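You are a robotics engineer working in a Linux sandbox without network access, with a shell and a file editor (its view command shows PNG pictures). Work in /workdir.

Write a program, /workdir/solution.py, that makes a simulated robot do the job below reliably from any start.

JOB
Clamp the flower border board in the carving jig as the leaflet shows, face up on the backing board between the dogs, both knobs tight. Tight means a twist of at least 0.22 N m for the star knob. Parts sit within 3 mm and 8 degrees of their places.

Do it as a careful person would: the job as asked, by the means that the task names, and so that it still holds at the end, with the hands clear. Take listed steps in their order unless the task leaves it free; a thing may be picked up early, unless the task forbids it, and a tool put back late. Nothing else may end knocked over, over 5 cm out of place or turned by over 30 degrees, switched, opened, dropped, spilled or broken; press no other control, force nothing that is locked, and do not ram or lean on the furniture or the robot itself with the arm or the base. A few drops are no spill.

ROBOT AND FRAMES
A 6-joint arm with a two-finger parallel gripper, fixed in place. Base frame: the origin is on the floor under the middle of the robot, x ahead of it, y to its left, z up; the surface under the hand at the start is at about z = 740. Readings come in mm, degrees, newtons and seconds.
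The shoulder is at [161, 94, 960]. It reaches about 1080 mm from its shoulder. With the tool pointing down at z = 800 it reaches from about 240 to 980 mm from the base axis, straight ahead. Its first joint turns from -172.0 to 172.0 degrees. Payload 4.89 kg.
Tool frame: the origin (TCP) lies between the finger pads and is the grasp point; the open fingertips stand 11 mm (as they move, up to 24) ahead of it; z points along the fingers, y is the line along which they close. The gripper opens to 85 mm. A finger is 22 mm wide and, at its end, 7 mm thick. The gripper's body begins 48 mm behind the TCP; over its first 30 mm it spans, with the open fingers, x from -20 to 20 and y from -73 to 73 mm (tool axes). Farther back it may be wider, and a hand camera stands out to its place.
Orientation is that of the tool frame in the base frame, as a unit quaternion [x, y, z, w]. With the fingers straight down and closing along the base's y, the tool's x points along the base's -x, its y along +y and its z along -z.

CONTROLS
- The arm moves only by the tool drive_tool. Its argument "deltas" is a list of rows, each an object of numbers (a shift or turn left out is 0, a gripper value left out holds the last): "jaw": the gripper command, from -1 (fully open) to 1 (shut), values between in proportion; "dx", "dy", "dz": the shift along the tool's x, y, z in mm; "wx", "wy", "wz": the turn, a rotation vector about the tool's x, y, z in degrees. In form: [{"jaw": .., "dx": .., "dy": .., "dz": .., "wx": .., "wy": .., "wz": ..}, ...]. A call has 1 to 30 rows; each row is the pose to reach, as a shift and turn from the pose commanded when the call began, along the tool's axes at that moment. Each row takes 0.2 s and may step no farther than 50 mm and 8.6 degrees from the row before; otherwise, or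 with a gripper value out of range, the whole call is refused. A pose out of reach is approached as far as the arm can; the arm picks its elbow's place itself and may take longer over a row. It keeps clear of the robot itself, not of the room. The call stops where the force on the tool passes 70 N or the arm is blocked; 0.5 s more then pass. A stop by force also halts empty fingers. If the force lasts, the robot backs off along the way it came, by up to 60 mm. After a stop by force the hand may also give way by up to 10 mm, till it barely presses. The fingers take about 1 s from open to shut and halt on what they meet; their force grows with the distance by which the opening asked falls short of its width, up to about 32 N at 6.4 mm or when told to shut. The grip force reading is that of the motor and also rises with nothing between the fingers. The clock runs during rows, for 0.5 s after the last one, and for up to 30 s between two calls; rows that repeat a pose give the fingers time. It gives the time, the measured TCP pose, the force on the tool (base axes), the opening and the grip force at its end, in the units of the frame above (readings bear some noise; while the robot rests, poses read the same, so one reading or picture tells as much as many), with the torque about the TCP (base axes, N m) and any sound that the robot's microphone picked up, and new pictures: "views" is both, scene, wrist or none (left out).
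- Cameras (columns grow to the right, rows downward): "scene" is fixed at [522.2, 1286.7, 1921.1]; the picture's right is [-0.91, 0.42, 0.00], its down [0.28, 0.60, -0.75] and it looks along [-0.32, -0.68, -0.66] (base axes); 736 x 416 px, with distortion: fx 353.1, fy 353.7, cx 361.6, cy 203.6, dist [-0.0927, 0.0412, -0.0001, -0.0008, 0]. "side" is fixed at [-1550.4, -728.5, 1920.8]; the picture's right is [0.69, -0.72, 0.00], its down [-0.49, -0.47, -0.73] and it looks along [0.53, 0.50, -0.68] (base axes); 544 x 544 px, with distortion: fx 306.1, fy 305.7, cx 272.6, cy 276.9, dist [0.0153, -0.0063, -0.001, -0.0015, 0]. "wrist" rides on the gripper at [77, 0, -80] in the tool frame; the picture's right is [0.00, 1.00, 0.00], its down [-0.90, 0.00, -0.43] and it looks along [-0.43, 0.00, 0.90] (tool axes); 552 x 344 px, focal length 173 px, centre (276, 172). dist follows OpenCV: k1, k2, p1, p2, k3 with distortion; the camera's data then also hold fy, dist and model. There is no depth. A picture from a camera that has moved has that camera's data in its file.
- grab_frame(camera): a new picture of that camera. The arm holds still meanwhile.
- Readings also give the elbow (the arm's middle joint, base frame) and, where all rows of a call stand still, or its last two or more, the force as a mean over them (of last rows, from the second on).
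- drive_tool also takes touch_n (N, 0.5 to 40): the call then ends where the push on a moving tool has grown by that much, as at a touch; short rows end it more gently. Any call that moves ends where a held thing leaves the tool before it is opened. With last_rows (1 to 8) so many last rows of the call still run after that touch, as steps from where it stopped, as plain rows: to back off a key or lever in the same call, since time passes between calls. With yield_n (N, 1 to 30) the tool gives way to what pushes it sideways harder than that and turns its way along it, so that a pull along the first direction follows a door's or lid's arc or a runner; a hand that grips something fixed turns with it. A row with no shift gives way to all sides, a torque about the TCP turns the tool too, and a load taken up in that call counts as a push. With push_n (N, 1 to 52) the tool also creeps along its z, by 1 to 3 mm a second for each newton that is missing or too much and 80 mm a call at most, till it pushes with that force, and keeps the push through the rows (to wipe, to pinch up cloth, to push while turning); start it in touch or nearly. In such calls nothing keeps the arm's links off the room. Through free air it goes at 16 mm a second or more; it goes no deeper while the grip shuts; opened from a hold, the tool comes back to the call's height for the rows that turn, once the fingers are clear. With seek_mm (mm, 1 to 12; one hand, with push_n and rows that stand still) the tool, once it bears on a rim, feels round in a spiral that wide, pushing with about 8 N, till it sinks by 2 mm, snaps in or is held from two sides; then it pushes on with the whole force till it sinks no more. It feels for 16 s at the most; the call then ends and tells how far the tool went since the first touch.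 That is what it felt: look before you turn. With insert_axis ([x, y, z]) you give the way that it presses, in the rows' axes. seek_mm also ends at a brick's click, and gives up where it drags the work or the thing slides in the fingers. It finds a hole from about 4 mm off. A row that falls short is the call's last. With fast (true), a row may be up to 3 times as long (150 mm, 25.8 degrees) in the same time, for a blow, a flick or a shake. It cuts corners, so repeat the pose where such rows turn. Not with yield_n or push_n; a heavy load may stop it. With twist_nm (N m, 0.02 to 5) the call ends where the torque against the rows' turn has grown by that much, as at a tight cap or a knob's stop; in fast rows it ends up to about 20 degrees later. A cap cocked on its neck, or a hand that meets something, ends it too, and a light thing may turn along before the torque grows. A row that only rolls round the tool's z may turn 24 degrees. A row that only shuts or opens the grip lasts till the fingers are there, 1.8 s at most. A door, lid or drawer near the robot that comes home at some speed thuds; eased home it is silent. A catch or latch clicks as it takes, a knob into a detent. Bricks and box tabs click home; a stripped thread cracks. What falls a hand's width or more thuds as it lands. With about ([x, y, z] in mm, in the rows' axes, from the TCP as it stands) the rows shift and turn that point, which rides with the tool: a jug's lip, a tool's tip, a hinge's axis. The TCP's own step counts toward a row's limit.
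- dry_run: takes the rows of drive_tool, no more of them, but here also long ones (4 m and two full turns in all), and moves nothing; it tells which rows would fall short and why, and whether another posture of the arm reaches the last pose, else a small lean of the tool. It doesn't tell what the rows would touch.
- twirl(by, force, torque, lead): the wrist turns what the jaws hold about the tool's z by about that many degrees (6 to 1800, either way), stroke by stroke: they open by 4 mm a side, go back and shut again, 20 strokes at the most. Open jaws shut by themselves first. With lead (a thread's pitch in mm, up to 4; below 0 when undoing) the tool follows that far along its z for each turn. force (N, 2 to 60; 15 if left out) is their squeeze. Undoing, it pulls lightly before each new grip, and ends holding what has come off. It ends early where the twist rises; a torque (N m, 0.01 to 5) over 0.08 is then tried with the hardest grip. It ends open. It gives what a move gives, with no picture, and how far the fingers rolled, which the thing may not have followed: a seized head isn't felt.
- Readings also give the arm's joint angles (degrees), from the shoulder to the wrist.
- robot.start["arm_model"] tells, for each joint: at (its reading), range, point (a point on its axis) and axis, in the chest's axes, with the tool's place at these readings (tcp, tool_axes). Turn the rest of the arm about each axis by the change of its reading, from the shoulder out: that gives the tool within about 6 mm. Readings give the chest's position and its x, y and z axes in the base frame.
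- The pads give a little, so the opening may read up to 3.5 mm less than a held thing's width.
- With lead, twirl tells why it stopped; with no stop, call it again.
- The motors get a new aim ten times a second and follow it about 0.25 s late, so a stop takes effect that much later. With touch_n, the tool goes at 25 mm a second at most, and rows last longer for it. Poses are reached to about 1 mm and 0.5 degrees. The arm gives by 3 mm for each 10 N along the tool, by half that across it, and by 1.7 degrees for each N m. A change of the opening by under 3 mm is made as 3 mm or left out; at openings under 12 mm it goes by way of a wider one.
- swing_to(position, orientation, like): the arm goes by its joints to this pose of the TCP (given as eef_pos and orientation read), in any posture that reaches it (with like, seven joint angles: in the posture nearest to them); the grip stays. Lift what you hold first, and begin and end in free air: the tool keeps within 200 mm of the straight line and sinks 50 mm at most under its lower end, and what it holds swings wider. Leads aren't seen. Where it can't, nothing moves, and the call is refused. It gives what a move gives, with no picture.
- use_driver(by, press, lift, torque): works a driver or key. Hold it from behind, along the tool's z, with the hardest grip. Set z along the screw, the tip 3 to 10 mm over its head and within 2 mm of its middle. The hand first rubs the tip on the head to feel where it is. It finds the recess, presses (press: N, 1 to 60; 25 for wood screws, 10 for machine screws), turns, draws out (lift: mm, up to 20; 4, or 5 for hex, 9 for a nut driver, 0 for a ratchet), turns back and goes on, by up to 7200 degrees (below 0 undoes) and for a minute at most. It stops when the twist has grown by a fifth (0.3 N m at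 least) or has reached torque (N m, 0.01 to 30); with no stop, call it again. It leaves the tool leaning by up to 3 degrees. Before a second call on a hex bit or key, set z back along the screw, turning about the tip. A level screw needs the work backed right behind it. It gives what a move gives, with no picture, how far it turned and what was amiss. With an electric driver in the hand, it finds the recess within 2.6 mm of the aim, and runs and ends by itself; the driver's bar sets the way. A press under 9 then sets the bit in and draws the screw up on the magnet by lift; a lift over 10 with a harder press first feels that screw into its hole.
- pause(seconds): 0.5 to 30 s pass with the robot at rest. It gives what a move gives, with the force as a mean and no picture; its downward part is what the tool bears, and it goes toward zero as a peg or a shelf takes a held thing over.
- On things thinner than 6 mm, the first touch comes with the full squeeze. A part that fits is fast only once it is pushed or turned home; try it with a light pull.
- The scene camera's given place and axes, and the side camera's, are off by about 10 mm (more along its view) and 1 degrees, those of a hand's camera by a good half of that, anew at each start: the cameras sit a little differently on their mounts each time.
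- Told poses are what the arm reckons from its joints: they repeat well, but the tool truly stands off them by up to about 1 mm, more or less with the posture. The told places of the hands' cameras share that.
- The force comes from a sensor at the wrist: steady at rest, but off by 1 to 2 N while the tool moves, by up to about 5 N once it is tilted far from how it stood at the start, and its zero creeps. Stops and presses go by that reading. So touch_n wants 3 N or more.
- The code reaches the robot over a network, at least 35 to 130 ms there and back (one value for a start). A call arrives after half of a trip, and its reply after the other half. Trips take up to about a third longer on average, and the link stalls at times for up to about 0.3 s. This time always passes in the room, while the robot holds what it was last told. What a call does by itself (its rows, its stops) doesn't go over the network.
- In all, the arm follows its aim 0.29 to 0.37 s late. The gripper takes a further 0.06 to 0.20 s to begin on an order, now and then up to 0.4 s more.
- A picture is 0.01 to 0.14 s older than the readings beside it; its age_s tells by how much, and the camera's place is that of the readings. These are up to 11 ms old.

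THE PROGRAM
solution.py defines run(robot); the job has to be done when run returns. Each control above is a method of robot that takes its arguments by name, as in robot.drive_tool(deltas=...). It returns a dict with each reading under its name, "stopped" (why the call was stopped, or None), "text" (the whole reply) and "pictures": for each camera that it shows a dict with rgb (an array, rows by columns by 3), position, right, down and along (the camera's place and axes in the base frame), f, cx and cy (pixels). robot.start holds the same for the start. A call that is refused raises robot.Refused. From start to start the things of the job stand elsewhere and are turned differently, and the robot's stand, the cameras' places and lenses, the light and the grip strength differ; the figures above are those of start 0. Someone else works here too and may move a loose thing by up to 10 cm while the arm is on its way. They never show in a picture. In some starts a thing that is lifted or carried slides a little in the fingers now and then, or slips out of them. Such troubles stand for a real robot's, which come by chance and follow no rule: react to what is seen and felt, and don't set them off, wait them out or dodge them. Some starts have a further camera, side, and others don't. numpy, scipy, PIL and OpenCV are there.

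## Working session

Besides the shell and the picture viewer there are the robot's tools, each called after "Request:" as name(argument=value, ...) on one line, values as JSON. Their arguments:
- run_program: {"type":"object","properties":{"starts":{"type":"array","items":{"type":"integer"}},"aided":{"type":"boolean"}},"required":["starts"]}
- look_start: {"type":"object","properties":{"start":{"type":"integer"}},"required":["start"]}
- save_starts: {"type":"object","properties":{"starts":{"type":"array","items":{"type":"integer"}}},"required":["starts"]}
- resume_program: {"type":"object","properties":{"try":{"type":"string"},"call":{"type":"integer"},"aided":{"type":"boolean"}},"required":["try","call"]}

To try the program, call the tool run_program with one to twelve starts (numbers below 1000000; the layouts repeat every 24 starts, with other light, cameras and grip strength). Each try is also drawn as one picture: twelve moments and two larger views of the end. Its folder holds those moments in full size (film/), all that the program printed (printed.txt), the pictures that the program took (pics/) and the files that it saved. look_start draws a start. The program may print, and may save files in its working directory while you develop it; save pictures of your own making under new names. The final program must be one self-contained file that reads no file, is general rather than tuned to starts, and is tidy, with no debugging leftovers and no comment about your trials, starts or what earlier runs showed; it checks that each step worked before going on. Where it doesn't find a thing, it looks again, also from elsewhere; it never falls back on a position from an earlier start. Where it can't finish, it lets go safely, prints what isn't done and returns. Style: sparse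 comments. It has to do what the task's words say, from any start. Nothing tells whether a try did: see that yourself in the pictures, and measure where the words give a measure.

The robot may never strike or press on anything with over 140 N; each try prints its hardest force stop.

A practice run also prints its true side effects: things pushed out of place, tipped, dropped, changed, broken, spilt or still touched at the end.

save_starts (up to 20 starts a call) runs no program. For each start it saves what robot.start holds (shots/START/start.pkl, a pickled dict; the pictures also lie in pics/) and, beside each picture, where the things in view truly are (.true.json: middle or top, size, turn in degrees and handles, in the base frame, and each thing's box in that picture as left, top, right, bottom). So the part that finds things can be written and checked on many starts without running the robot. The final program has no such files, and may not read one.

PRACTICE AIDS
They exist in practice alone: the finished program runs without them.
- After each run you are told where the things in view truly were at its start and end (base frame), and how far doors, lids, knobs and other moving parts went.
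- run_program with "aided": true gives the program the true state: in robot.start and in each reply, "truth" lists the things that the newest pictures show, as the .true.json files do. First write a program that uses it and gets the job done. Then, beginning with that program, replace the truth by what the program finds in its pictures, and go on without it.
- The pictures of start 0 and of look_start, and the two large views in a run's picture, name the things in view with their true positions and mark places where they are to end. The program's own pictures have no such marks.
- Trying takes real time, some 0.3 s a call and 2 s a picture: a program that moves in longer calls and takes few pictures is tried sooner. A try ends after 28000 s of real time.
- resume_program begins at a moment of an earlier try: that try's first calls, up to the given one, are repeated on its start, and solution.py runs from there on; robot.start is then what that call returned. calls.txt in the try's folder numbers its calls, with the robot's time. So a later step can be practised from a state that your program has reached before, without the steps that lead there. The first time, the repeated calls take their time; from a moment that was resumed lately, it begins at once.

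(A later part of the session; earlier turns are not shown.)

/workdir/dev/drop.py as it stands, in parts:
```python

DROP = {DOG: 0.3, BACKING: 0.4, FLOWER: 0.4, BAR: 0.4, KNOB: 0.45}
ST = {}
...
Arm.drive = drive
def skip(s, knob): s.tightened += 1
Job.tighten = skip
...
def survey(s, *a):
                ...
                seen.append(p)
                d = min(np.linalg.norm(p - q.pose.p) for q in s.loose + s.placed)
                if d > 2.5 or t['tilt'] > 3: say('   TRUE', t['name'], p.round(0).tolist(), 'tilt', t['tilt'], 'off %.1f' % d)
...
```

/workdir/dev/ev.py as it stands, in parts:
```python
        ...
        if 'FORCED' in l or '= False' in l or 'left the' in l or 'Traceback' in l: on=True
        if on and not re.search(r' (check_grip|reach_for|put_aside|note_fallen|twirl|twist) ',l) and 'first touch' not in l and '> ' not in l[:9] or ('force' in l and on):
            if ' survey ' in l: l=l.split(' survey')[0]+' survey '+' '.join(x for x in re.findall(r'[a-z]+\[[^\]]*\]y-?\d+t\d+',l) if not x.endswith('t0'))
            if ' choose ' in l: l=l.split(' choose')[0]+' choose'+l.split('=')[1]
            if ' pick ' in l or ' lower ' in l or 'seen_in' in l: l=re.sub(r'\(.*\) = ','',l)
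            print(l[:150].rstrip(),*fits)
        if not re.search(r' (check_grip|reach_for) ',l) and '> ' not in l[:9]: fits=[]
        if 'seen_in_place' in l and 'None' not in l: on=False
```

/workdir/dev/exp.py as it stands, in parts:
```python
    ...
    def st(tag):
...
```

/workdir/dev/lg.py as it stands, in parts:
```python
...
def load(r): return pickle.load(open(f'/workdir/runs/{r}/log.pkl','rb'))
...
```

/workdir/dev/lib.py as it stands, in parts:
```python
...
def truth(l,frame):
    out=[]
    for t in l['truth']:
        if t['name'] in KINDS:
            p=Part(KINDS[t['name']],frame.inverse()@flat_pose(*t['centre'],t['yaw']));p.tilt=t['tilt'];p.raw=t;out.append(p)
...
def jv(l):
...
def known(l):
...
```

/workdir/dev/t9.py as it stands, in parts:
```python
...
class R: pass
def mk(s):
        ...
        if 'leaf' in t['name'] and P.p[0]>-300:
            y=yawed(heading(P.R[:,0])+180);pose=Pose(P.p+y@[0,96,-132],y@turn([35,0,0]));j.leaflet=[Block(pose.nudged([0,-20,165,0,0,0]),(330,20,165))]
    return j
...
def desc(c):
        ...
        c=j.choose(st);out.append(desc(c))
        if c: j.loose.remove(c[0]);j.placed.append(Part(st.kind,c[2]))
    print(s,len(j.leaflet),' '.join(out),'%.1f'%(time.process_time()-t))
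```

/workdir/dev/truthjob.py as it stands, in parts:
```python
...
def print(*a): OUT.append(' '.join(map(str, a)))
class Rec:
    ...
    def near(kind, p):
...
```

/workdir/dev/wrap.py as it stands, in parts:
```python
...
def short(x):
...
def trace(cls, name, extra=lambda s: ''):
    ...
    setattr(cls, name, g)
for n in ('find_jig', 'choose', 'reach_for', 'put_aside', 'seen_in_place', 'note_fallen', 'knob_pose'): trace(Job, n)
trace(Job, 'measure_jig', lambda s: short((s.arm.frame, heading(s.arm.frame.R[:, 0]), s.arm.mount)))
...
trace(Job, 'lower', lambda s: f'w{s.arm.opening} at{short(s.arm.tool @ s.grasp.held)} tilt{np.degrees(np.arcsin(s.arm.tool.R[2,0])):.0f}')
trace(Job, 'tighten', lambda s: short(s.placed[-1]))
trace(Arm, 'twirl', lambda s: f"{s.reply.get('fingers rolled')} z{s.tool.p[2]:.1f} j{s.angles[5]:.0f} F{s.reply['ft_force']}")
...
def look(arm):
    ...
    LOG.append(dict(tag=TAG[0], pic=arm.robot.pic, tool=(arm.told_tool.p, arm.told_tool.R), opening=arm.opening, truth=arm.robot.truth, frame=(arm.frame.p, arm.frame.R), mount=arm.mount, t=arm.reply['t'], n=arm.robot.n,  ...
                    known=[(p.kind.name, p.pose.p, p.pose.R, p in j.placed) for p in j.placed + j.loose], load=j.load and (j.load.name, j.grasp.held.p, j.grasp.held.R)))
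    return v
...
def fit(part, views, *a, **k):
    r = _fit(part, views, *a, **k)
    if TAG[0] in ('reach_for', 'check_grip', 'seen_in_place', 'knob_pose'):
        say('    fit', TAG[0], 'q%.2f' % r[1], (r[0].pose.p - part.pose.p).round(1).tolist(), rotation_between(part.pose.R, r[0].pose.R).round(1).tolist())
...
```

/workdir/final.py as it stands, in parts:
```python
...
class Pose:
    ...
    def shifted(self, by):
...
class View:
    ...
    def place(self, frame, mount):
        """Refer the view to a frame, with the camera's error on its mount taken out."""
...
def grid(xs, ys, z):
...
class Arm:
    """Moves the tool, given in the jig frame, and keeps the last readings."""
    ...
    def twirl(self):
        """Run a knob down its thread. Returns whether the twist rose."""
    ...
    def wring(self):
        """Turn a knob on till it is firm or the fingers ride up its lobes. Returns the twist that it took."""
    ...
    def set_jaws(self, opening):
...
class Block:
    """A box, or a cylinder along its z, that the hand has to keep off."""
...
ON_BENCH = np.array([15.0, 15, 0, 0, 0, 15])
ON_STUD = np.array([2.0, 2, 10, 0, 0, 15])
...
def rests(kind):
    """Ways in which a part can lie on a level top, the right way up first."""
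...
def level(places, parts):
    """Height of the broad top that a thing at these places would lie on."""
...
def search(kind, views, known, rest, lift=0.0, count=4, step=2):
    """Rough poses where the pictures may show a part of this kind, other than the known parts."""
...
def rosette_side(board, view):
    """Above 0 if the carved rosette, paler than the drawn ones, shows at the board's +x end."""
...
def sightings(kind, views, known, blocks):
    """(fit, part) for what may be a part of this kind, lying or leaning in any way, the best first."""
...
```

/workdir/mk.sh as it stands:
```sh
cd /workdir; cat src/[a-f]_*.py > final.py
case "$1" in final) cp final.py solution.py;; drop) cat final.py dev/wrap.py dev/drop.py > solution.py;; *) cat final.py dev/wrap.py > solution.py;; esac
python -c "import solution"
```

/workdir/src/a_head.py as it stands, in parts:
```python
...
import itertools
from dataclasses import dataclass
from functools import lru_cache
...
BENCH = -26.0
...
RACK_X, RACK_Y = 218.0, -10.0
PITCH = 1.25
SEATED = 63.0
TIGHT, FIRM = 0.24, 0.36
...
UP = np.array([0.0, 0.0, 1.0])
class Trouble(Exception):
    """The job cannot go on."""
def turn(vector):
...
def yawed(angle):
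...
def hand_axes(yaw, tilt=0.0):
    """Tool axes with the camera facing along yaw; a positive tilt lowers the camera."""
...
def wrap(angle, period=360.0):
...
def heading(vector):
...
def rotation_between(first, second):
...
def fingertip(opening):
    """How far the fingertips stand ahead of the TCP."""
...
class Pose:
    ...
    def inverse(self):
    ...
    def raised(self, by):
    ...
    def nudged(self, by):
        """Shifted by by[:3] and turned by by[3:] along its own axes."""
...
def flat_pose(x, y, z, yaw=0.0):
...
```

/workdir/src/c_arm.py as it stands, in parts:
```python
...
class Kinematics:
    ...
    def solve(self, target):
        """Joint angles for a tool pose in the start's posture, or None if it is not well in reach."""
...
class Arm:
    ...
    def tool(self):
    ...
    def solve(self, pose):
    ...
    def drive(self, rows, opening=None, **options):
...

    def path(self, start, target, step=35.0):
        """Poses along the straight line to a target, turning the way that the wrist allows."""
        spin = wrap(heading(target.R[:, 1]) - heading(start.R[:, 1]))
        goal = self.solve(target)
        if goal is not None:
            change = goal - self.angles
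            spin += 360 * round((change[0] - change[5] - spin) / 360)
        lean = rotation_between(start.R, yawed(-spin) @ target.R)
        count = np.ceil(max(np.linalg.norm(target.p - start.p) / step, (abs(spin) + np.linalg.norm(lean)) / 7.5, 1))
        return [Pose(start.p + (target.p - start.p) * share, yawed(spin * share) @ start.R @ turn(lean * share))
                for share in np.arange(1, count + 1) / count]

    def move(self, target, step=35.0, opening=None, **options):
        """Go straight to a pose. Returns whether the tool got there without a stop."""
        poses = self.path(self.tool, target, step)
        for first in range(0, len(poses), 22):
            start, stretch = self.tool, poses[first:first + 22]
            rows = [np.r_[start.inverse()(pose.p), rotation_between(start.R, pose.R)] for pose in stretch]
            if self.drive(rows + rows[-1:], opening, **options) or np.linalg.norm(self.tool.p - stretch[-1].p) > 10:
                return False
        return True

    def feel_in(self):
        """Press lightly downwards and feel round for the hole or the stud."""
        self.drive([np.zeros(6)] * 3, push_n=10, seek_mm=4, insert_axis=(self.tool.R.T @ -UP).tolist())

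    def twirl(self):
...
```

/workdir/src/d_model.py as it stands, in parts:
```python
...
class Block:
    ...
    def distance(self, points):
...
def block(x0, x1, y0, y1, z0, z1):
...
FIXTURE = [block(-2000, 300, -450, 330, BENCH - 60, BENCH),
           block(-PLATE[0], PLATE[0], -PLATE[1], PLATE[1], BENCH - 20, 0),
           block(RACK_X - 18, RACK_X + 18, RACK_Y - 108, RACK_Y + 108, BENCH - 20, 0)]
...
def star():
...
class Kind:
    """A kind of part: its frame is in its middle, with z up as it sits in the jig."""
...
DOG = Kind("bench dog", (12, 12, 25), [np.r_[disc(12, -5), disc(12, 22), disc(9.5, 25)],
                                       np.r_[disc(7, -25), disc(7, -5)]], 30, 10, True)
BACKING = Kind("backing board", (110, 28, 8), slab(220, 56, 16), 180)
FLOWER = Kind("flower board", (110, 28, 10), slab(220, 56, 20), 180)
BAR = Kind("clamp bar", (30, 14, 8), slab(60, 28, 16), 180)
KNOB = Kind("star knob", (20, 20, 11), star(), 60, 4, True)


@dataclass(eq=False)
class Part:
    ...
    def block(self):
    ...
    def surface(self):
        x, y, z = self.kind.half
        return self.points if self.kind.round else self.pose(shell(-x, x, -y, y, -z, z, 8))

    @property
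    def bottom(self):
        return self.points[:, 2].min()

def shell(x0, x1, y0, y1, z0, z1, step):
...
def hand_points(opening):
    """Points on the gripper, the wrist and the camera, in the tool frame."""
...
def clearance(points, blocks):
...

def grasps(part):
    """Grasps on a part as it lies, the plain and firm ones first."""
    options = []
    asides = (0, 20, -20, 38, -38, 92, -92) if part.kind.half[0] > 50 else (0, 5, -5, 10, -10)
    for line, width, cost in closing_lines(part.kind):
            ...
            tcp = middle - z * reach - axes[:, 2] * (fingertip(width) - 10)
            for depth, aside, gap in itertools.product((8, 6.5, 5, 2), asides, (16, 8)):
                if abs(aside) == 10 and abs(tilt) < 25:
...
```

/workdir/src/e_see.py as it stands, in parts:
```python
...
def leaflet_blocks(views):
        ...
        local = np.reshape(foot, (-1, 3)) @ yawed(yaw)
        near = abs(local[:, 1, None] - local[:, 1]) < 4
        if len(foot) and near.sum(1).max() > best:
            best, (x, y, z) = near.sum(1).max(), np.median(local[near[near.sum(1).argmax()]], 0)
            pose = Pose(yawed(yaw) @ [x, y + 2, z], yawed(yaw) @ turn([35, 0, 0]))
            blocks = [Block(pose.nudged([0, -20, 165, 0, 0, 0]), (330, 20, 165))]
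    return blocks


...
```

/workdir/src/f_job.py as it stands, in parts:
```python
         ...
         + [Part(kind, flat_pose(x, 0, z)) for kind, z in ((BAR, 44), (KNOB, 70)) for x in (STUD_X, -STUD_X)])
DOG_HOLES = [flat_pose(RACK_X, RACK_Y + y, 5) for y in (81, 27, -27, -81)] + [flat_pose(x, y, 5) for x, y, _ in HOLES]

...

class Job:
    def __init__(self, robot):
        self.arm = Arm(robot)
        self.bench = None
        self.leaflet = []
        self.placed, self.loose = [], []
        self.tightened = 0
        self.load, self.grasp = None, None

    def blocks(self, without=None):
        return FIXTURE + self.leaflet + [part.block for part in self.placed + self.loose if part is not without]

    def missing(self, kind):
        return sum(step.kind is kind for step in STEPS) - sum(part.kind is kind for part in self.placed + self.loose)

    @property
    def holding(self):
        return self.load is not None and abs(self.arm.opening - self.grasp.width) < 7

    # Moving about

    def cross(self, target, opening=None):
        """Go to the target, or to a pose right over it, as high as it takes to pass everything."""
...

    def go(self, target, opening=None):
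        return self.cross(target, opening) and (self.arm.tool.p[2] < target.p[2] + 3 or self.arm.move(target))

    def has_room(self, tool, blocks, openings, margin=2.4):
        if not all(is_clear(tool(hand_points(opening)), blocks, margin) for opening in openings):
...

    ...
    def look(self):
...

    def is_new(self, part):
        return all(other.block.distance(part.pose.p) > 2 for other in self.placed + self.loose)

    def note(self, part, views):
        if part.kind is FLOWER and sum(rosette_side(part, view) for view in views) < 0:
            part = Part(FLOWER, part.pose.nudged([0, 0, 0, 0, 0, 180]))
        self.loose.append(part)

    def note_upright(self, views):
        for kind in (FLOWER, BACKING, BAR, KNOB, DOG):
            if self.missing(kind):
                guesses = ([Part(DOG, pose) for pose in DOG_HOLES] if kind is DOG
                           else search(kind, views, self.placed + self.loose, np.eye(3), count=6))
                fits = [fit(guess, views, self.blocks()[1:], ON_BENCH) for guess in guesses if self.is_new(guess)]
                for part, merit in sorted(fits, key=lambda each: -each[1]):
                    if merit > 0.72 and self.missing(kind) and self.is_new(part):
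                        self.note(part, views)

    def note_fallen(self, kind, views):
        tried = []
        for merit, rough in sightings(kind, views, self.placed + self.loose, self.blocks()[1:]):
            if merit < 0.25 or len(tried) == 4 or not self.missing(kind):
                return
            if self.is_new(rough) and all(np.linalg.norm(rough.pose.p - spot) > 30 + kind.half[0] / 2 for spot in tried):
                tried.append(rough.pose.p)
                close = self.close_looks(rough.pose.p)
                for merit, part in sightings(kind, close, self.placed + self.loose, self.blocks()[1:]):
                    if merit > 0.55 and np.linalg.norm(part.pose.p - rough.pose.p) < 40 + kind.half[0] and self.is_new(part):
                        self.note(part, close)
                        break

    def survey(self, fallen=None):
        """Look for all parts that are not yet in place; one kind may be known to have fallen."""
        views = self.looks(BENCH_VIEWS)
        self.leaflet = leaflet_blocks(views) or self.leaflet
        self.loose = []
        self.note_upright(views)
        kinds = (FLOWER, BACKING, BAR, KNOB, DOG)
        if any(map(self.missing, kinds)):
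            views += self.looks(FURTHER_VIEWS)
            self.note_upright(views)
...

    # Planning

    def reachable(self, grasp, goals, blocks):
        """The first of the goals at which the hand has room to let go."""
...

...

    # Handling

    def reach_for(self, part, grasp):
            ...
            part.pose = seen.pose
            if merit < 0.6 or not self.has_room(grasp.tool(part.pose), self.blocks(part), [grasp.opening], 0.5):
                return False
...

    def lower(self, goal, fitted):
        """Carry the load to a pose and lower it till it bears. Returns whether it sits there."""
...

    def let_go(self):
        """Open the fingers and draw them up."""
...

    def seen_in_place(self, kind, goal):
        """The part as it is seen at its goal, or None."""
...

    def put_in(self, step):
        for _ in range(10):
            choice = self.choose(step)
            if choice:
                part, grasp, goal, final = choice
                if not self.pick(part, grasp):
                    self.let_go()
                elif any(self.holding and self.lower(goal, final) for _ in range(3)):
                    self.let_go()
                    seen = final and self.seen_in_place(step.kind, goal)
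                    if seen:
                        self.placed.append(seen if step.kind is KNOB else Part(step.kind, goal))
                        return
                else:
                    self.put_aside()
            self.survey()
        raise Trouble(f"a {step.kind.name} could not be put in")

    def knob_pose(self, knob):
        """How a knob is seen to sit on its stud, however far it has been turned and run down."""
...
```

```bash
cd /workdir; cp -r src src_bak1; python - <<'E'
import pickle
d=pickle.load(open('shots/0/start.pkl','rb'));print(d['arm_model']['range'])
E
python - <<'E'
s=open('/workdir/src/c_arm.py').read()
a=s.index('    def path(self'); b=s.index('    def feel_in(self)')
s=s[:a]+'''    def path(self, start, target, step=35.0):
        """Poses along the straight line to a target, turning the way that the wrist allows."""
        spin = wrap(heading(target.R[:, 1]) - heading(start.R[:, 1]))
        first, last = self.solve(start), self.solve(target)
        if last is not None:
            change = last - (self.angles if first is None else first)
            spin += 360 * round((change[0] - change[5] - spin) / 360)
        lean = rotation_between(start.R, yawed(-spin) @ target.R)
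        count = np.ceil(max(np.linalg.norm(target.p - start.p) / step, (abs(spin) + np.linalg.norm(lean)) / 7.5, 1))
        return [Pose(start.p + (target.p - start.p) * share, yawed(spin * share) @ start.R @ turn(lean * share))
                for share in np.arange(1, count + 1) / count]

    def move(self, target, step=35.0, opening=None, **options):
        """Go straight to a pose. Returns whether the tool got there without a stop."""
        for _ in range(6):
            start = self.tool
            poses = self.path(start, target, step)
            stretch = poses[:22]
            rows = [np.r_[start.inverse()(pose.p), rotation_between(start.R, pose.R)] for pose in stretch]
            if self.drive(rows + rows[-1:], opening, **options) or np.linalg.norm(self.tool.p - stretch[-1].p) > 10:
                return False
            if len(stretch) == len(poses):
                return True
        return False

'''+s[b:]
open('/workdir/src/c_arm.py','w').write(s)

s=open('/workdir/src/e_see.py').read()
a=s.index("        near = abs(local[:, 1, None]"); b=s.index("    return blocks\n")
s=s[:a]+'''        near = abs(local[:, 1, None] - local[:, 1]) < 4
        if len(foot) and near.sum(1).max() > best:
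            line = local[near[near.sum(1).argmax()]]
            best, middle = len(line), [line[:, 0].min() + LEAFLET[0] - 4, np.median(line[:, 1]) + 2, BENCH]
            pose = Pose(yawed(yaw) @ middle, yawed(yaw) @ turn([35, 0, 0]))
            blocks = [Block(pose.nudged([0, -LEAFLET[1], LEAFLET[2], 0, 0, 0]), np.add(LEAFLET, [10, 0, 0]))]
'''+s[b:]
open('/workdir/src/e_see.py','w').write(s)
s=open('/workdir/src/a_head.py').read()
s=s.replace("PITCH = 1.25\n","LEAFLET = (210.0, 20.0, 165.0)\nPITCH = 1.25\n")
open('/workdir/src/a_head.py','w').write(s)
E
cd dev; cat > t13.py <<'E'
from lib import *
for r in sorted(glob.glob('/workdir/runs/01[567]*')):
    L=load(os.path.basename(r));ls=[l for l in L if l['tag']=='survey'][:2]
    b=leaflet_blocks([jv(l) for l in ls])[0]
    ts=[t for l in L for t in l['truth'] if 'jig leaf' in t['name']]
    fr=Pose(*ls[0]['frame'])
    print(r[-11:],b.pose.inverse()(fr.inverse()(ts[0]['centre'])).round(),round(wrap(ts[0]['yaw']-heading(fr.R[:,0])+180)-heading(b.pose.R[:,0])))
E
python t13.py
```

```text
[[-170.0, 170.0], [-95.0, 112.0], [0.0, 0.0], [2.0, 164.0], [-66.0, 273.0], [-170.0, 170.0], [-175.0, 175.0]]
/015_start1 [-3. 20. -2.] -1
015_start19 [-2. 20. -3.] 1
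015_start23 [ 1. 21. -3.] 0
/015_start6 [ 2. 19. -2.] 0
/016_start1 [-1. 19. -2.] 0
016_start10 [ 1. 20. -2.] 0
016_start19 [ 2. 20. -3.] 1
/016_start2 [-1. 20. -2.] 0
/016_start4 [ 0. 21. -3.] 0
/016_start8 [ 0. 20. -3.] 0
017_start11 [-2. 19. -2.] 1
017_start13 [-3. 18. -1.] 0
/017_start3 [ 4. 20. -3.] 0
/017_start5 [-2. 19. -2.] -1
/017_start7 [-0. 19. -2.] 0
/017_start9 [-1. 20. -3.] 0
```

```bash
cd /workdir; python - <<'E'
import re
def sub(f,a,b,new):
    s=open(f).read();i=s.index(a);j=s.index(b,i) if b else len(s);open(f,'w').write(s[:i]+new+s[j:])
def rep(f,a,b):
    s=open(f).read();assert a in s,a;open(f,'w').write(s.replace(a,b))
rep('src/a_head.py','(210.0, 20.0, 165.0)','(210.0, 80.0, 165.0)')
F='src/f_job.py'
sub(F,'class Job:','    @property\n    def holding','''class Job:
    def __init__(self, robot):
        self.arm = Arm(robot)
        self.bench = None
        self.leaflet = []
        self.placed, self.loose = {}, []
        self.tight = set()
        self.load, self.grasp = None, None

    @property
    def parts(self):
        return [*self.placed.values(), *self.loose]

    def blocks(self, without=None):
        return FIXTURE + self.leaflet + [part.block for part in self.parts if part is not without]

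    def missing(self, kind):
        return sum(step.kind is kind for step in STEPS) - sum(part.kind is kind for part in self.parts)

''')
sub(F,'    def cross(self','    def go(self','''    def way(self, target, body, turning_place):
        """Stops on the lowest way to a pose over the target that passes everything, and the poses along it."""
        start, blocks = self.arm.tool, self.blocks()
        for height in np.arange(target.p[2], max(target.p[2], 260) + 1, 6):
            stops = [start.raised(max(height - start.p[2], 0)), target.raised(height - target.p[2])]
            if turning_place is not None:
                stops[1:1] = [Pose(np.r_[turning_place[:2], height], axes) for axes in (start.R, target.R)]
            poses = [pose for leg in zip(stops, stops[1:]) for pose in self.arm.path(*leg, 20)]
            if all(is_clear(pose(body), blocks, 11) for pose in stops[:1] + poses[::-1]):
                break
        return stops, poses

    def cross(self, target, opening=None):
        """Go to the target, or to a pose right over it. The hand turns on the way, or where the arm has reach for it."""
        arm = self.arm
        body = hand_points(round(max(arm.opening, opening or 0)))
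        if self.load:
            body = np.r_[body, Part(self.load, self.grasp.held).surface]
        for turning_place in (None, target.p, arm.tool.p, (0, 80), None):
            (rise, *stops), poses = self.way(target, body, turning_place)
            if all(arm.solve(pose) is not None for pose in poses):
                break
        return ((rise.p[2] < arm.tool.p[2] + 1 or arm.move(rise, 25))
                and all(arm.move(stop, opening=opening) for stop in stops))

''')
sub(F,'    def is_new(self','    # Planning','''    def is_new(self, part):
        return all(other.block.distance(part.pose.p) > 2 for other in self.parts)

    def note(self, part, views):
        if part.kind is FLOWER and sum(rosette_side(part, view) for view in views) < 0:
            part = Part(FLOWER, part.pose.nudged([0, 0, 0, 0, 0, 180]))
        self.loose.append(part)

    def note_upright(self, views):
        for kind in filter(self.missing, KINDS):
            guesses = [step for step in STEPS if step.kind is kind]
            guesses += ([Part(DOG, pose) for pose in DOG_HOLES] if kind is DOG
                        else search(kind, views, self.parts, np.eye(3), count=6))
            fits = [fit(guess, views, self.blocks()[1:], ON_BENCH) for guess in guesses if self.is_new(guess)]
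            for part, merit in sorted(fits, key=lambda each: -each[1]):
                if merit > 0.72 and self.missing(kind) and self.is_new(part):
                    self.note(part, views)

    def note_fallen(self, kind, views):
        tried = []
        for merit, rough in sightings(kind, views, self.parts, self.blocks()[1:]):
            spot, size = rough.pose.p, kind.half[0]
            if merit < 0.25 or len(tried) == 4 or not self.missing(kind):
                return
            if self.is_new(rough) and all(np.linalg.norm(spot - other) > 30 + size / 2 for other in tried):
                tried.append(spot)
                close = self.close_looks(spot)
                for merit, part in sightings(kind, close, self.parts, self.blocks()[1:]):
                    if merit > 0.55 and np.linalg.norm(part.pose.p - spot) < 40 + size and self.is_new(part):
                        self.note(part, close)
                        break

    def in_place(self, part, views, leeway):
        """The part as the pictures show it where it is meant to sit, or None. Looks closer if in doubt."""
        for closer in (False, True):
            views = self.close_looks(part.pose.p) if closer else views
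            seen, merit = fit(part, views, self.blocks(part)[1:], ON_BENCH)
            near = np.linalg.norm(seen.pose.p - part.pose.p) < leeway + (part.kind.half[0] < 50)
            square = part.kind.round or np.linalg.norm(rotation_between(part.pose.R, seen.pose.R)) < 5
            right_way = part.kind is not FLOWER or sum(rosette_side(seen, view) for view in views) > 0.1
            if merit > 0.65 and near and square and right_way:
                return seen
        return None

    def check_placed(self, views):
        """Strike off the parts that are no longer in their places, and what was put on top of them."""
        for step in reversed(STEPS):
            above = [other for other in self.placed if rests_on(other, step)]
            hidden = any(np.allclose(other.pose.p[:2], step.pose.p[:2]) for other in above)
            if step in self.placed and not hidden and not self.in_place(self.placed[step], views, 2.6):
                if self.tight.intersection(above):
                    raise Trouble(f"the {step.kind.name} has moved under a tightened knob")
                for other in above + [step]:
                    del self.placed[other]
                self.tight.discard(step)

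    def survey(self):
        """Check the parts that were put in, and find the others."""
        views = self.looks(BENCH_VIEWS)
        self.leaflet = leaflet_blocks(views) or self.leaflet
        self.loose = []
        self.check_placed(views)
        self.note_upright(views)
        if any(map(self.missing, KINDS)):
            views += self.looks(FURTHER_VIEWS)
            self.note_upright(views)
            for kind in filter(self.missing, KINDS):
                self.note_fallen(kind, views)

''')
sub(F,'    def reachable(self','    # Handling','''    def reachable(self, grasp, goals, blocks, margin=ROOMY):
        """The first of the goals at which the hand has room to let go."""
        for goal in goals:
            tool = grasp.tool(goal)
            if (tool.R[2, 2] < -0.45 and abs(tool.R[2, 1]) < 0.55
                    and self.has_room(tool, blocks, [grasp.width + 10], margin)
                    and self.has_room(tool.raised(70), blocks, [])):
                return goal
        return None

    def plan(self, part, goals, without, margin):
        """A grasp on the part and the goal that it can be taken to, or None."""
        blocks = self.blocks(without)
        others = [other.block for other in self.loose if other is not without]
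        if not is_clear(part.surface + 8 * UP, blocks[len(FIXTURE):], -4):
            return None
        goals = [goal for goal in goals if all(is_clear(Part(part.kind, goal.raised(lift)).surface, others, -0.5)
                                               for lift in (0, 20))]
        goals.sort(key=lambda goal: np.linalg.norm(rotation_between(part.pose.R, goal.R)))
        uprights = np.reshape([goal.R[2] for goal in goals], (-1, 3))
        for grasp in grasps(part, margin < ROOMY) if goals else []:
            if (uprights @ grasp.held.R[2] < -0.45).any():
                tool = grasp.tool(part.pose)
                goal = (is_clear(tool(hand_points(grasp.opening)), [part.block], 0.5)
                        and self.has_room(tool, blocks, [grasp.opening, grasp.width], margin)
                        and self.has_room(tool.raised(70), blocks, []) and self.reachable(grasp, goals, blocks, margin))
                if goal:
                    return grasp, goal
        return None

    def bench_places(self, part, rest):
        """Poses on the freest patch of the bench where a part can be put down to be gripped anew."""
        blocks = self.blocks(part)[1:]
        spots = grid(np.arange(-340, 101, 40), np.arange(-40, 161, 40), BENCH).reshape(-1, 3)
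        spot = max(spots, key=lambda spot: clearance(spot, blocks))
        height = -Part(part.kind, Pose(np.zeros(3), rest)).bottom
        poses = [Pose(spot + UP * height, yawed(yaw) @ rest) for yaw in range(0, 360, 45)]
        return [pose for pose in poses if is_clear(Part(part.kind, pose).surface, blocks, 10)]

    def candidates(self, step):
        parts = [part for part in self.loose if part.kind is step.kind]
        return sorted(parts, key=lambda part: np.linalg.norm(part.pose.p - step.pose.p))

    def in_the_way(self, step):
        """The loose parts that are wanted for a step or lie close to them or to their place, the top ones first."""
        wanted = [part.block for part in [step] + self.candidates(step)]
        parts = [part for part in self.loose if not is_clear(part.surface, wanted, 15)]
        return sorted(parts, key=lambda part: (is_clear(part.surface, [step.block], 15), -part.pose.p[2]))

    def errands(self, step, margin):
        """(part, goals, final): to its place, to the bench for a better grip, or just out of the way."""
        turns = [0] if step.kind is FLOWER else range(0, 360, step.kind.period)
        goals = [step.pose.nudged([0, 0, 0, 0, 0, yaw]) for yaw in turns]
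        if step.kind in (BACKING, BAR):
            goals += [goal.nudged([0, 0, 0, 180, 0, 0]) for goal in goals]
        for part in self.candidates(step):
            yield part, goals, True
        for part, rest in itertools.product(self.candidates(step), rests(step.kind)):
            places = self.bench_places(part, rest)
            yield part, [pose for pose in places if self.plan(Part(part.kind, pose), goals, part, margin)], False
        for part in self.in_the_way(step):
            for rest in rests(part.kind):
                yield part, self.bench_places(part, rest), False

    def choose(self, step):
        """A loose part, a grasp, where to take it and whether that is its place."""
        for margin in (ROOMY, CRAMPED):
            for part, goals, final in self.errands(step, margin):
                plan = self.plan(part, goals, part, margin)
                if plan:
                    return part, *plan, final
        return None

''')
rep(F,'openings, margin=2.4)','openings, margin=ROOMY)')
rep(F,'[grasp.opening], 0.5):','[grasp.opening], CRAMPED - 1):')
sub(F,'    def lower(self','    def let_go','''    def lower(self, goal, fitted, slack=5.5):
        """Carry the load to a pose and lower it till it bears. Returns whether it bears at the right height."""
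        arm = self.arm
        if not self.cross(self.grasp.tool(goal).raised(40)):
            return False
        self.check_grip()
        target = self.grasp.tool(goal)
        if np.linalg.norm(target.p[:2] - arm.tool.p[:2]) > 1.5:
            arm.move(target.raised(arm.tool.p[2] - target.p[2]))
        if self.holding:
            arm.move(target.raised(-6 if fitted else -20), 5, touch_n=6)
        if self.holding and fitted and arm.tool.p[2] > target.p[2] + 2.5:
            arm.feel_in()
        left = arm.tool.p[2] - target.p[2]
        return self.holding and (-slack < left < 3 if fitted else left < 8)

''')
sub(F,'    def seen_in_place','    def knob_pose','''    def put_in(self, step):
        choice = self.choose(step)
        if not choice:
            return False
        part, grasp, goal, final = choice
        if not self.pick(part, grasp):
            self.let_go()
        elif not any(self.holding and self.lower(goal, final, slack) for slack in (2, 5.5, 5.5)):
            self.put_aside()
        else:
            self.let_go()
            seen = final and self.in_place(Part(step.kind, goal), [self.look()], 2.0)
            if seen:
                self.placed[step] = seen if step.kind is KNOB else Part(step.kind, goal)
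        return step in self.placed

''')
sub(F,'    def knob_pose',None,'''    def find_on_stud(self, knob):
        """See how far a knob has been turned and run down. Returns whether it is seen."""
        x, y, _ = knob.pose.p
        for closer in (False, True):
            views = self.close_looks(knob.pose.p) if closer else [self.look()]
            fits = [fit(Part(KNOB, flat_pose(x, y, SEATED + 3, yaw)), views, self.blocks(knob)[1:], ON_STUD)
                    for yaw in (0, 20, 40)]
            seen, merit = max(fits, key=lambda each: each[1])
            if merit > 0.7:
                knob.pose = seen.pose
                return True
        return False

    def tighten(self, step):
        arm, knob, twist = self.arm, self.placed[step], 0.0
        flats, yaw = heading(knob.pose.R[:, 0]) + 30, heading(arm.tool.R[:, 1]) - 90
        tool = Pose(knob.pose.p + UP * (fingertip(34.4) - 4), hand_axes(yaw + wrap(flats - yaw, 60)))
        if self.go(tool.raised(35), 50) and arm.move(tool, 5, touch_n=8) and any(arm.twirl() for _ in range(4)):
            twist = arm.wring()
        arm.set_jaws(50)
        self.let_go()
        if self.find_on_stud(knob) and knob.pose.p[2] < SEATED + 3.5 and twist > TIGHT:
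            self.tight.add(step)
        return step in self.tight

    def open_steps(self):
        return [step for step in STEPS if step not in (self.tight if step.kind is KNOB else self.placed)]

    def work(self):
        """Do the steps in order, looking everything over after each sort of part and after each mishap."""
        self.find_jig()
        self.measure_jig()
        self.survey()
        attempts = Counter()
        while steps := self.open_steps():
            for step in (step for step in steps if step.kind is steps[0].kind):
                attempts[step] += 1
                if attempts[step] > ATTEMPTS:
                    raise Trouble(f"a {step.kind.name} could not be fitted")
                if not ((step in self.placed or self.put_in(step)) and (step.kind is not KNOB or self.tighten(step))):
                    break
            self.survey()


def run(robot):
    job = Job(robot)
    try:
        job.work()
        print("The flower border board is clamped and both knobs are tight.")
    except (Trouble, robot.Refused) as trouble:
        undone = ", ".join(step.kind.name for step in job.open_steps())
        print(f"Stopped: {trouble}. Not done: {undone or 'seating the board'}.")
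        job.put_aside()
''')
rep(F,'''DOG_HOLES = [''','''ATTEMPTS = 10
ROOMY, CRAMPED = 2.4, 0.6
DOG_HOLES = [''')
rep(F,'''class Job:''','''def rests_on(upper, lower):
    """Whether one step's part bears on another's."""
    beside = abs(upper.pose.p[0] - lower.pose.p[0]) > upper.kind.half[0] + lower.kind.half[0]
    return DOG not in (upper.kind, lower.kind) and upper.pose.p[2] > lower.pose.p[2] and not beside


class Job:''')
rep('src/a_head.py','from dataclasses','from collections import Counter\nfrom dataclasses')
D='src/d_model.py'
rep(D,'''KNOB = Kind("star knob", (20, 20, 11), star(), 60, 4, True)
''','''KNOB = Kind("star knob", (20, 20, 11), star(), 60, 4, True)
KINDS = (FLOWER, BACKING, BAR, KNOB, DOG)
''')
rep(D,'''        x, y, z = self.kind.half
        return self.points if self.kind.round else self.pose(shell(-x, x, -y, y, -z, z, 8))
''','''        x, y, z = self.kind.half
        if not self.kind.round:
            return self.pose(shell(-x, x, -y, y, -z, z, 8))
        points = np.concatenate(self.kind.pieces)
        return self.pose(np.r_[points, (points[:24] + points[24:48]) / 2])
''')
rep(D,'''def grasps(part):
    """Grasps on a part as it lies, the plain and firm ones first."""
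    options = []
''','''def grasps(part, cramped):
    """Grasps on a part as it lies, the plain and firm ones first."""
    options = []
    depths, gaps = ((6.5, 2, -2, -5), (8, 4)) if cramped else ((8, 6.5, 5, 2), (16, 8))
''')
rep(D,'itertools.product((8, 6.5, 5, 2), asides, (16, 8))','itertools.product(depths, asides, gaps)')
W='dev/wrap.py'
rep(W,"'seen_in_place', 'note_fallen', 'knob_pose')","'in_place', 'note_fallen', 'find_on_stud')")
rep(W,"'seen_in_place', 'knob_pose'):","'in_place', 'find_on_stud'):")
rep(W,"trace(Job, 'tighten', lambda s: short(s.placed[-1]))","trace(Job, 'tighten'); trace(Job, 'put_in')")
rep(W,"p in j.placed) for p in j.placed + j.loose]","p in j.placed.values()) for p in j.parts]")
rep('dev/drop.py','def skip(s, knob): s.tightened += 1','def skip(s, step): s.tight.add(step); return True')
rep('dev/drop.py','s.loose + s.placed','s.parts')
rep('dev/lib.py','KINDS={','KN={');rep('dev/lib.py','in KINDS:','in KN:');rep('dev/lib.py','KINDS[t','KN[t')
rep('dev/t9.py','KINDS','KN');rep('dev/t9.py','j.placed.append(Part(st.kind,c[2]))','j.placed[st]=Part(st.kind,c[2])');rep('dev/t9.py','[0,-20,165,0,0,0]),(330,20,165)','[0,-80,165,0,0,0]),(220,80,165)')
E
sh mk.sh drop; cd dev; python t9.py
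```

```text
0 0 be0/0 be0/0 be-12/-12 be-12/-12 ba0/0 fl0/0 cl0/0 cl0/0 st0/0 st0/0 1.3
1 0 be0/0 be0/0 be0/0 be0/0 ba0/0 fl0/0 cl0/0 cl0/0 st0/0 st0/0 0.5
2 0 be0/0 be0/0 be0/0 be0/0 ba0/0 fl0/0x38 cl0/0 cl0/0 st0/0 st0/0 0.6
3 0 be0/0 be0/0 be-12/-12 be-12/-12 ba0/0 fl0/0 cl0/0 cl0/0 st0/0 st0/0 1.3
4 0 be0/0 be0/0 be-12/-12 be-20/-20 ba0/0 fl0/0 cl0/0 cl0/0 st0/0 st0/0 2.2
5 0 be0/0 be0/0 be0/0 be-12/-12 ba0/0 fl0/0 cl0/0 cl0/0 st0/0 st0/0 0.7
6 0 be0/0 be0/0 be0/0 be-12/-12 ba0/0 fl0/0 cl0/0 cl0/0 st0/0 st0/0 0.7
7 1 be0/0 be0/0 be0/0 be0/0 ba0/0 fl0/0x38 cl0/0 cl0/0 st0/0 st0/0 0.6
8 0 be-12/-12 be0/0 be-12/-12 be-30/-30 ba0/0 fl0/0 cl0/0 cl0/0 st0/0 st0/0 4.3
9 0 be0/0 be0/0 be0/0 be-12/-12 ba0/0 fl0/0 cl0/0 cl0/0 st0/0 st0/0 0.8
10 0 be0/0 be0/0 be0/0 be0/0 ba0/0 fl0/0 cl0/0 cl0/0 st-12/-12n st0/0 0.7
11 0 be0/0 be0/0 be-12/-12 be-12/-12 ba0/0 fl0/0 cl-12/-12 cl0/0 st0/0 st0/0 1.3
12 0 be0/0 be0/0 be0/0 be0/0 ba0/0 fl0/0 cl0/0 cl0/0 st0/0 st0/0 0.6
13 0 be0/0 be0/0 be0/0 be-12/-12 ba0/0 fl0/0 cl0/0 cl0/0 st0/0 st0/0 0.8
14 0 be0/0 be0/0 be0/0 be0/0 ba0/0 fl0/0 cl0/0 cl0/0 st0/0 st0/0 0.5
15 0 be0/0 be0/0 be0/0 be0/0 ba0/0 fl0/0 cl0/0 cl0/0 st0/0 st0/0 0.5
16 0 be0/0 be0/0 be0/0 be-12/-12 ba0/0 fl0/0 cl0/0 cl0/0 st0/0 st0/0 0.8
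17 0 be0/0 be0/0 be0/0 be-12/-12 ba0/0 fl0/0x20 cl0/0 cl0/0 st-12/-12 st0/0 0.9
18 0 be0/0 be0/0 be0/0 be0/0 ba0/0 fl0/0 cl0/0 cl0/0 st0/0 st0/0 0.5
19 0 be0/0 be0/0 be0/0 be0/0 ba0/0 fl0/0 cl0/0 cl0/0 st0/0w st0/0 0.6
20 0 be0/0 be0/0 be0/0 be0/0 ba0/0 fl0/0 cl0/0 cl0/0 st0/0 st0/0 0.5
21 0 be0/0 be0/0 be0/0 be0/0 ba0/0 fl0/0 cl0/0 cl0/0 st0/0 st0/0 0.5
22 0 be0/0 be0/0 be0/0 be0/0 ba0/0 fl0/0 cl0/0 cl0/0 st0/0 st0/0 0.6
23 0 be0/0 be0/0 be-12/-12 be-20/-20 ba0/0 fl0/0 cl0/0 cl0/0 st0/0 st0/0 1.8
```

```bash
cd /workdir/dev; cat > t10.py <<'E'
from t9 import *
def case(rng):
    s=rng.integers(24);j=mk(s);pose=Pose(np.array([-30,-205,-26.]),turn([35,0,0]));j.leaflet=[Block(pose.nudged([0,-80,165,0,0,0]),(220,80,165))]
    k=rng.choice(10)
    for st in STEPS[:k]:
        p=min([p for p in j.loose if p.kind is st.kind],key=lambda p:np.linalg.norm(p.pose.p-st.pose.p));j.loose.remove(p);j.placed[st]=st
    st=STEPS[k];j.loose=[p for p in j.loose if p.kind is not st.kind];ri={DOG:[1,1,1,0,2],KNOB:[0,1,2,3],BAR:[0,0,1]}.get(st.kind,[0]);ri=rng.choice(ri);rest=rests(st.kind)[ri]
    P=list(j.placed.values())
    def ok(p): return clearance(p.surface,j.blocks())>-.1 and (level(p.points,P)==z).mean()>.7 and p.pose.p[0]<285
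    while True:
        xy=np.r_[rng.uniform(-250,270),rng.uniform(-170,200),0];z=level(xy[None],P)[0]
        p=Part(st.kind,Pose(xy+UP*(z-Part(st.kind,Pose(np.zeros(3),rest)).bottom),yawed(rng.uniform(0,360))@rest))
        if ok(p): break
    d=yawed(rng.uniform(0,360))[:,0]
    for _ in range(rng.integers(80)):
        q=Part(p.kind,p.pose.shifted(d))
        if not ok(q): break
        p=q
    j.loose.append(p);return s,j,st,p,ri,k
if __name__=='__main__':
  bad=0;N=range(int(sys.argv[1]),int(sys.argv[2]))
  for n in N:
    s,j,st,p,ri,k=case(np.random.default_rng(n));t=time.process_time();c=j.choose(st);t=time.process_time()-t
    if c is None or t>12 or c[0] is not p: print(n,s,k,st.kind.name,ri,p.pose.p.round(),round(heading(p.pose.R[:,2 if st.kind.round and ri else 0])),desc(c),'%.0fs'%t,flush=True)
E
(timeout 560 python t10.py 0 90 > /tmp/a.txt &  timeout 560 python t10.py 100 190 > /tmp/b.txt; wait); cat /tmp/a.txt /tmp/b.txt
```

```text
15 22 6 clamp bar 1 [ -35. -106.  -12.] -154 cl*28/28n 15s
39 23 5 flower board 0 [-200. -129.  -16.] -8 NONE 1s
127 12 0 bench dog 0 [-108.  159.   -1.] 114 NONE 9s
```

```bash
cd /workdir/dev; cat > t14.py <<'E'
from t10 import *
s,j,st,p,ri,k=case(np.random.default_rng(127))
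for q in j.loose: print(q.kind.name,q.pose.p.round(),round(heading(q.pose.R[:,0])),round(clearance(p.surface,[q.block]),1))
print([q.kind.name for q in j.in_the_way(st)], j.arm.frame.inverse()([0,0,0]))
E
python t14.py; (timeout 500 python t10.py 200 400 > /tmp/a.txt &  timeout 500 python t10.py 400 600 > /tmp/b.txt; wait); cat /tmp/a.txt /tmp/b.txt
```

```text
backing board [ 68. 171. -18.] 178 53.7
flower board [-163.  146.  -16.] -139 -0.0
clamp bar [-255. -204.  -18.] -85 345.9
clamp bar [-280.  -63.  -18.] 132 250.5
star knob [-215.  -31.  -15.] 6 186.0
star knob [-172. -133.  -15.] -59 266.8
bench dog [-108.  159.   -1.] 114 -5.0
['bench dog', 'flower board'] [-279.98  554.09 -766.  ]
300 1 6 clamp bar 1 [178.   6. -12.] -110 NONE 17s
332 10 1 bench dog 1 [-228.   80.  -14.] -59 fl*0/0 10s
339 0 2 bench dog 0 [170. 111.  -1.] 69 NONE 5s
380 13 2 bench dog 0 [ 95. 177.  -1.] -110 NONE 6s
388 11 1 bench dog 1 [173. -98. -14.] -159 NONE 15s
455 17 4 backing board 0 [ 262. -177.  -18.] 0 ba50/50n 13s
518 6 2 bench dog 0 [-23. 179.  -1.] 106 NONE 5s
```

```bash
cd /workdir/dev; cat >> lib.py <<'E'
class _R: pass
def job_at(r,i):
    L=load(r);l=L[i];s=int(r.split('start')[1])%24;rb=_R();rb.start=pickle.load(open(f'/workdir/shots/{s}/start.pkl','rb'));j=Job(rb)
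    j.arm.frame=Pose(*l['frame']);j.arm.mount=l['mount'];j.bench=l['bench']
    j.leaflet=leaflet_blocks([jv(x) for x in L if x['tag']=='survey'][:2]) if 0 else leaflet_blocks([jv(x) for x in [x for x in L if x['tag']=='survey'][:2]])
    for p,pl in zip(*known(l)):
        if pl: j.placed[min((s for s in STEPS if s.kind is p.kind),key=lambda s:np.linalg.norm(s.pose.p-p.pose.p))]=p
        else: j.loose.append(p)
    return j,L
E
cat > t14.py <<'E'
from t9 import *
j,L=job_at('017_start5',80)
j.loose=[p for p in j.loose if p.kind is not BAR]+[Part(BAR,Pose(np.array([-13.1,50.2,14]),yawed(4)@turn([90,0,0])))]
t=time.process_time();c=j.choose(STEPS[6]);print(desc(c),c and (c[1].tool(c[0].pose).p,c[1].width,c[1].opening),time.process_time()-t)
j,L=job_at('017_start11',26)
print([(p.kind.name,p.pose.p.round()) for p in j.parts])
j.loose+=[Part(DOG,flat_pose(218,-37,5))]*(j.missing(DOG)>0)
t=time.process_time();c=j.choose(STEPS[1]);print(desc(c),c and (c[0].pose.p,c[1].width,c[1].opening),time.process_time()-t)
E
python t14.py
```

```text
cl40/-50nw (array([-14.19,  65.74,  28.88]), 60, 64) 13.839759496
[('bench dog', array([-65.,  41.,   5.])), ('flower board', array([-121.,  164.,  -16.])), ('backing board', array([140., 155., -18.])), ('clamp bar', array([  69., -152.,  -18.])), ('clamp bar', array([-133., -175.,  -18.])), ('star knob', array([-231., -109.,  -15.])), ('star knob', array([-190.,    5.,  -15.])), ('bench dog', array([220., -91.,   5.])), ('bench dog', array([66., 30., 12.]))]
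be*0/0x10 (array([65.53, 30.22, 12.  ]), 24, 40) 3.0454563689999983
```

```bash
cd /workdir; cat > dev/ed.py <<'E'
def sub(f,a,b,new):
    s=open(f).read();i=s.index(a);j=s.index(b,i) if b else len(s);open(f,'w').write(s[:i]+new+s[j:])
def rep(f,a,b):
    s=open(f).read();assert a in s,a;open(f,'w').write(s.replace(a,b))
A,B,C,D,E,F=['/workdir/src/'+n+'.py' for n in 'a_head b_view c_arm d_model e_see f_job'.split()]
E
python - <<'E'
import sys;sys.path.insert(0,'dev')
from ed import *
sub(F,'    def in_the_way','    # Handling','''    def fittings(self, step, margin):
        """(part, goals, final) for taking a part to its place, or to the bench for a better grip."""
        turns = [0] if step.kind is FLOWER else range(0, 360, step.kind.period)
        goals = [step.pose.nudged([0, 0, 0, 0, 0, yaw]) for yaw in turns]
        if step.kind in (BACKING, BAR):
            goals += [goal.nudged([0, 0, 0, 180, 0, 0]) for goal in goals]
        for part in self.candidates(step):
            yield part, goals, True
        for part, rest in itertools.product(self.candidates(step), rests(step.kind)):
            places = self.bench_places(part, rest)
            yield part, [pose for pose in places if self.plan(Part(part.kind, pose), goals, part, margin)], False

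    def clearings(self, step, margin):
        """The same for just laying aside what is on the step's place, or is at or next to a part for it."""
        wanted = [part.block for part in [step] + self.candidates(step)]
        parts = [part for part in self.loose if not is_clear(part.surface, wanted, 15)]
        for part in sorted(parts, key=lambda part: (is_clear(part.surface, wanted[:1], 15), -part.pose.p[2])):
            for rest in rests(part.kind):
                yield part, self.bench_places(part, rest), False

    def choose(self, step):
        """A loose part, a grasp, where to take it and whether that is its place."""
        for errands, margin in itertools.product((self.fittings, self.clearings), (ROOMY, CRAMPED)):
            for part, goals, final in errands(step, margin):
                plan = self.plan(part, goals, part, margin)
                if plan:
                    return part, *plan, final
        return None

''')
rep('dev/drop.py','{DOG: 0.3, BACKING: 0.4, FLOWER: 0.4, BAR: 0.4, KNOB: 0.45}','{DOG: 0.3, BACKING: 0.6, FLOWER: 0.6, BAR: 0.5, KNOB: 0.7}')
rep('dev/ev.py',"'seen_in_place' in l and 'None' not in l","' put_in ' in l and '= True' in l")
rep('dev/ev.py',"'seen_in' in l","'in_place' in l")
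rep('dev/ev.py',"if on and not re.search(r' (check_grip|","if on and not (' in_place' in l and 'None' not in l) and not re.search(r' (put_in|check_grip|")
E
cd dev; cat > t14.py <<'E'
from t9 import *
for s in (5,10,19):
  for k in range(4):
    j=mk(s);j.loose=[Part(DOG,flat_pose(-300,50,-1))]
    for st in STEPS[:8]:
        if st is not STEPS[k]: j.placed[st]=st
    t=time.process_time();c=j.choose(STEPS[k]);print(desc(c),c and c[1].held.p.round(),round(time.process_time()-t),end=' | ')
  print()
E
python t14.py; cd ..; sh mk.sh drop
```

```text
be0/0x-5 [-5.  0. 26.] 2 | be0/0x-5 [-5.  0. 26.] 2 | be0/0x-5 [-5.  0. 26.] 2 | be0/0x-5 [-5.  0. 26.] 2 | 
be0/0x-5 [-5.  0. 26.] 2 | be0/0x-5 [-5.  0. 26.] 2 | be0/0x5 [ 5.  0. 26.] 2 | be0/0x-5 [-5.  0. 26.] 2 | 
be0/0x-5 [-5.  0. 26.] 2 | be0/0x-5 [-5.  0. 26.] 2 | be0/0x-5 [-5.  0. 26.] 2 | be0/0x-5 [-5.  0. 26.] 2 | 
```

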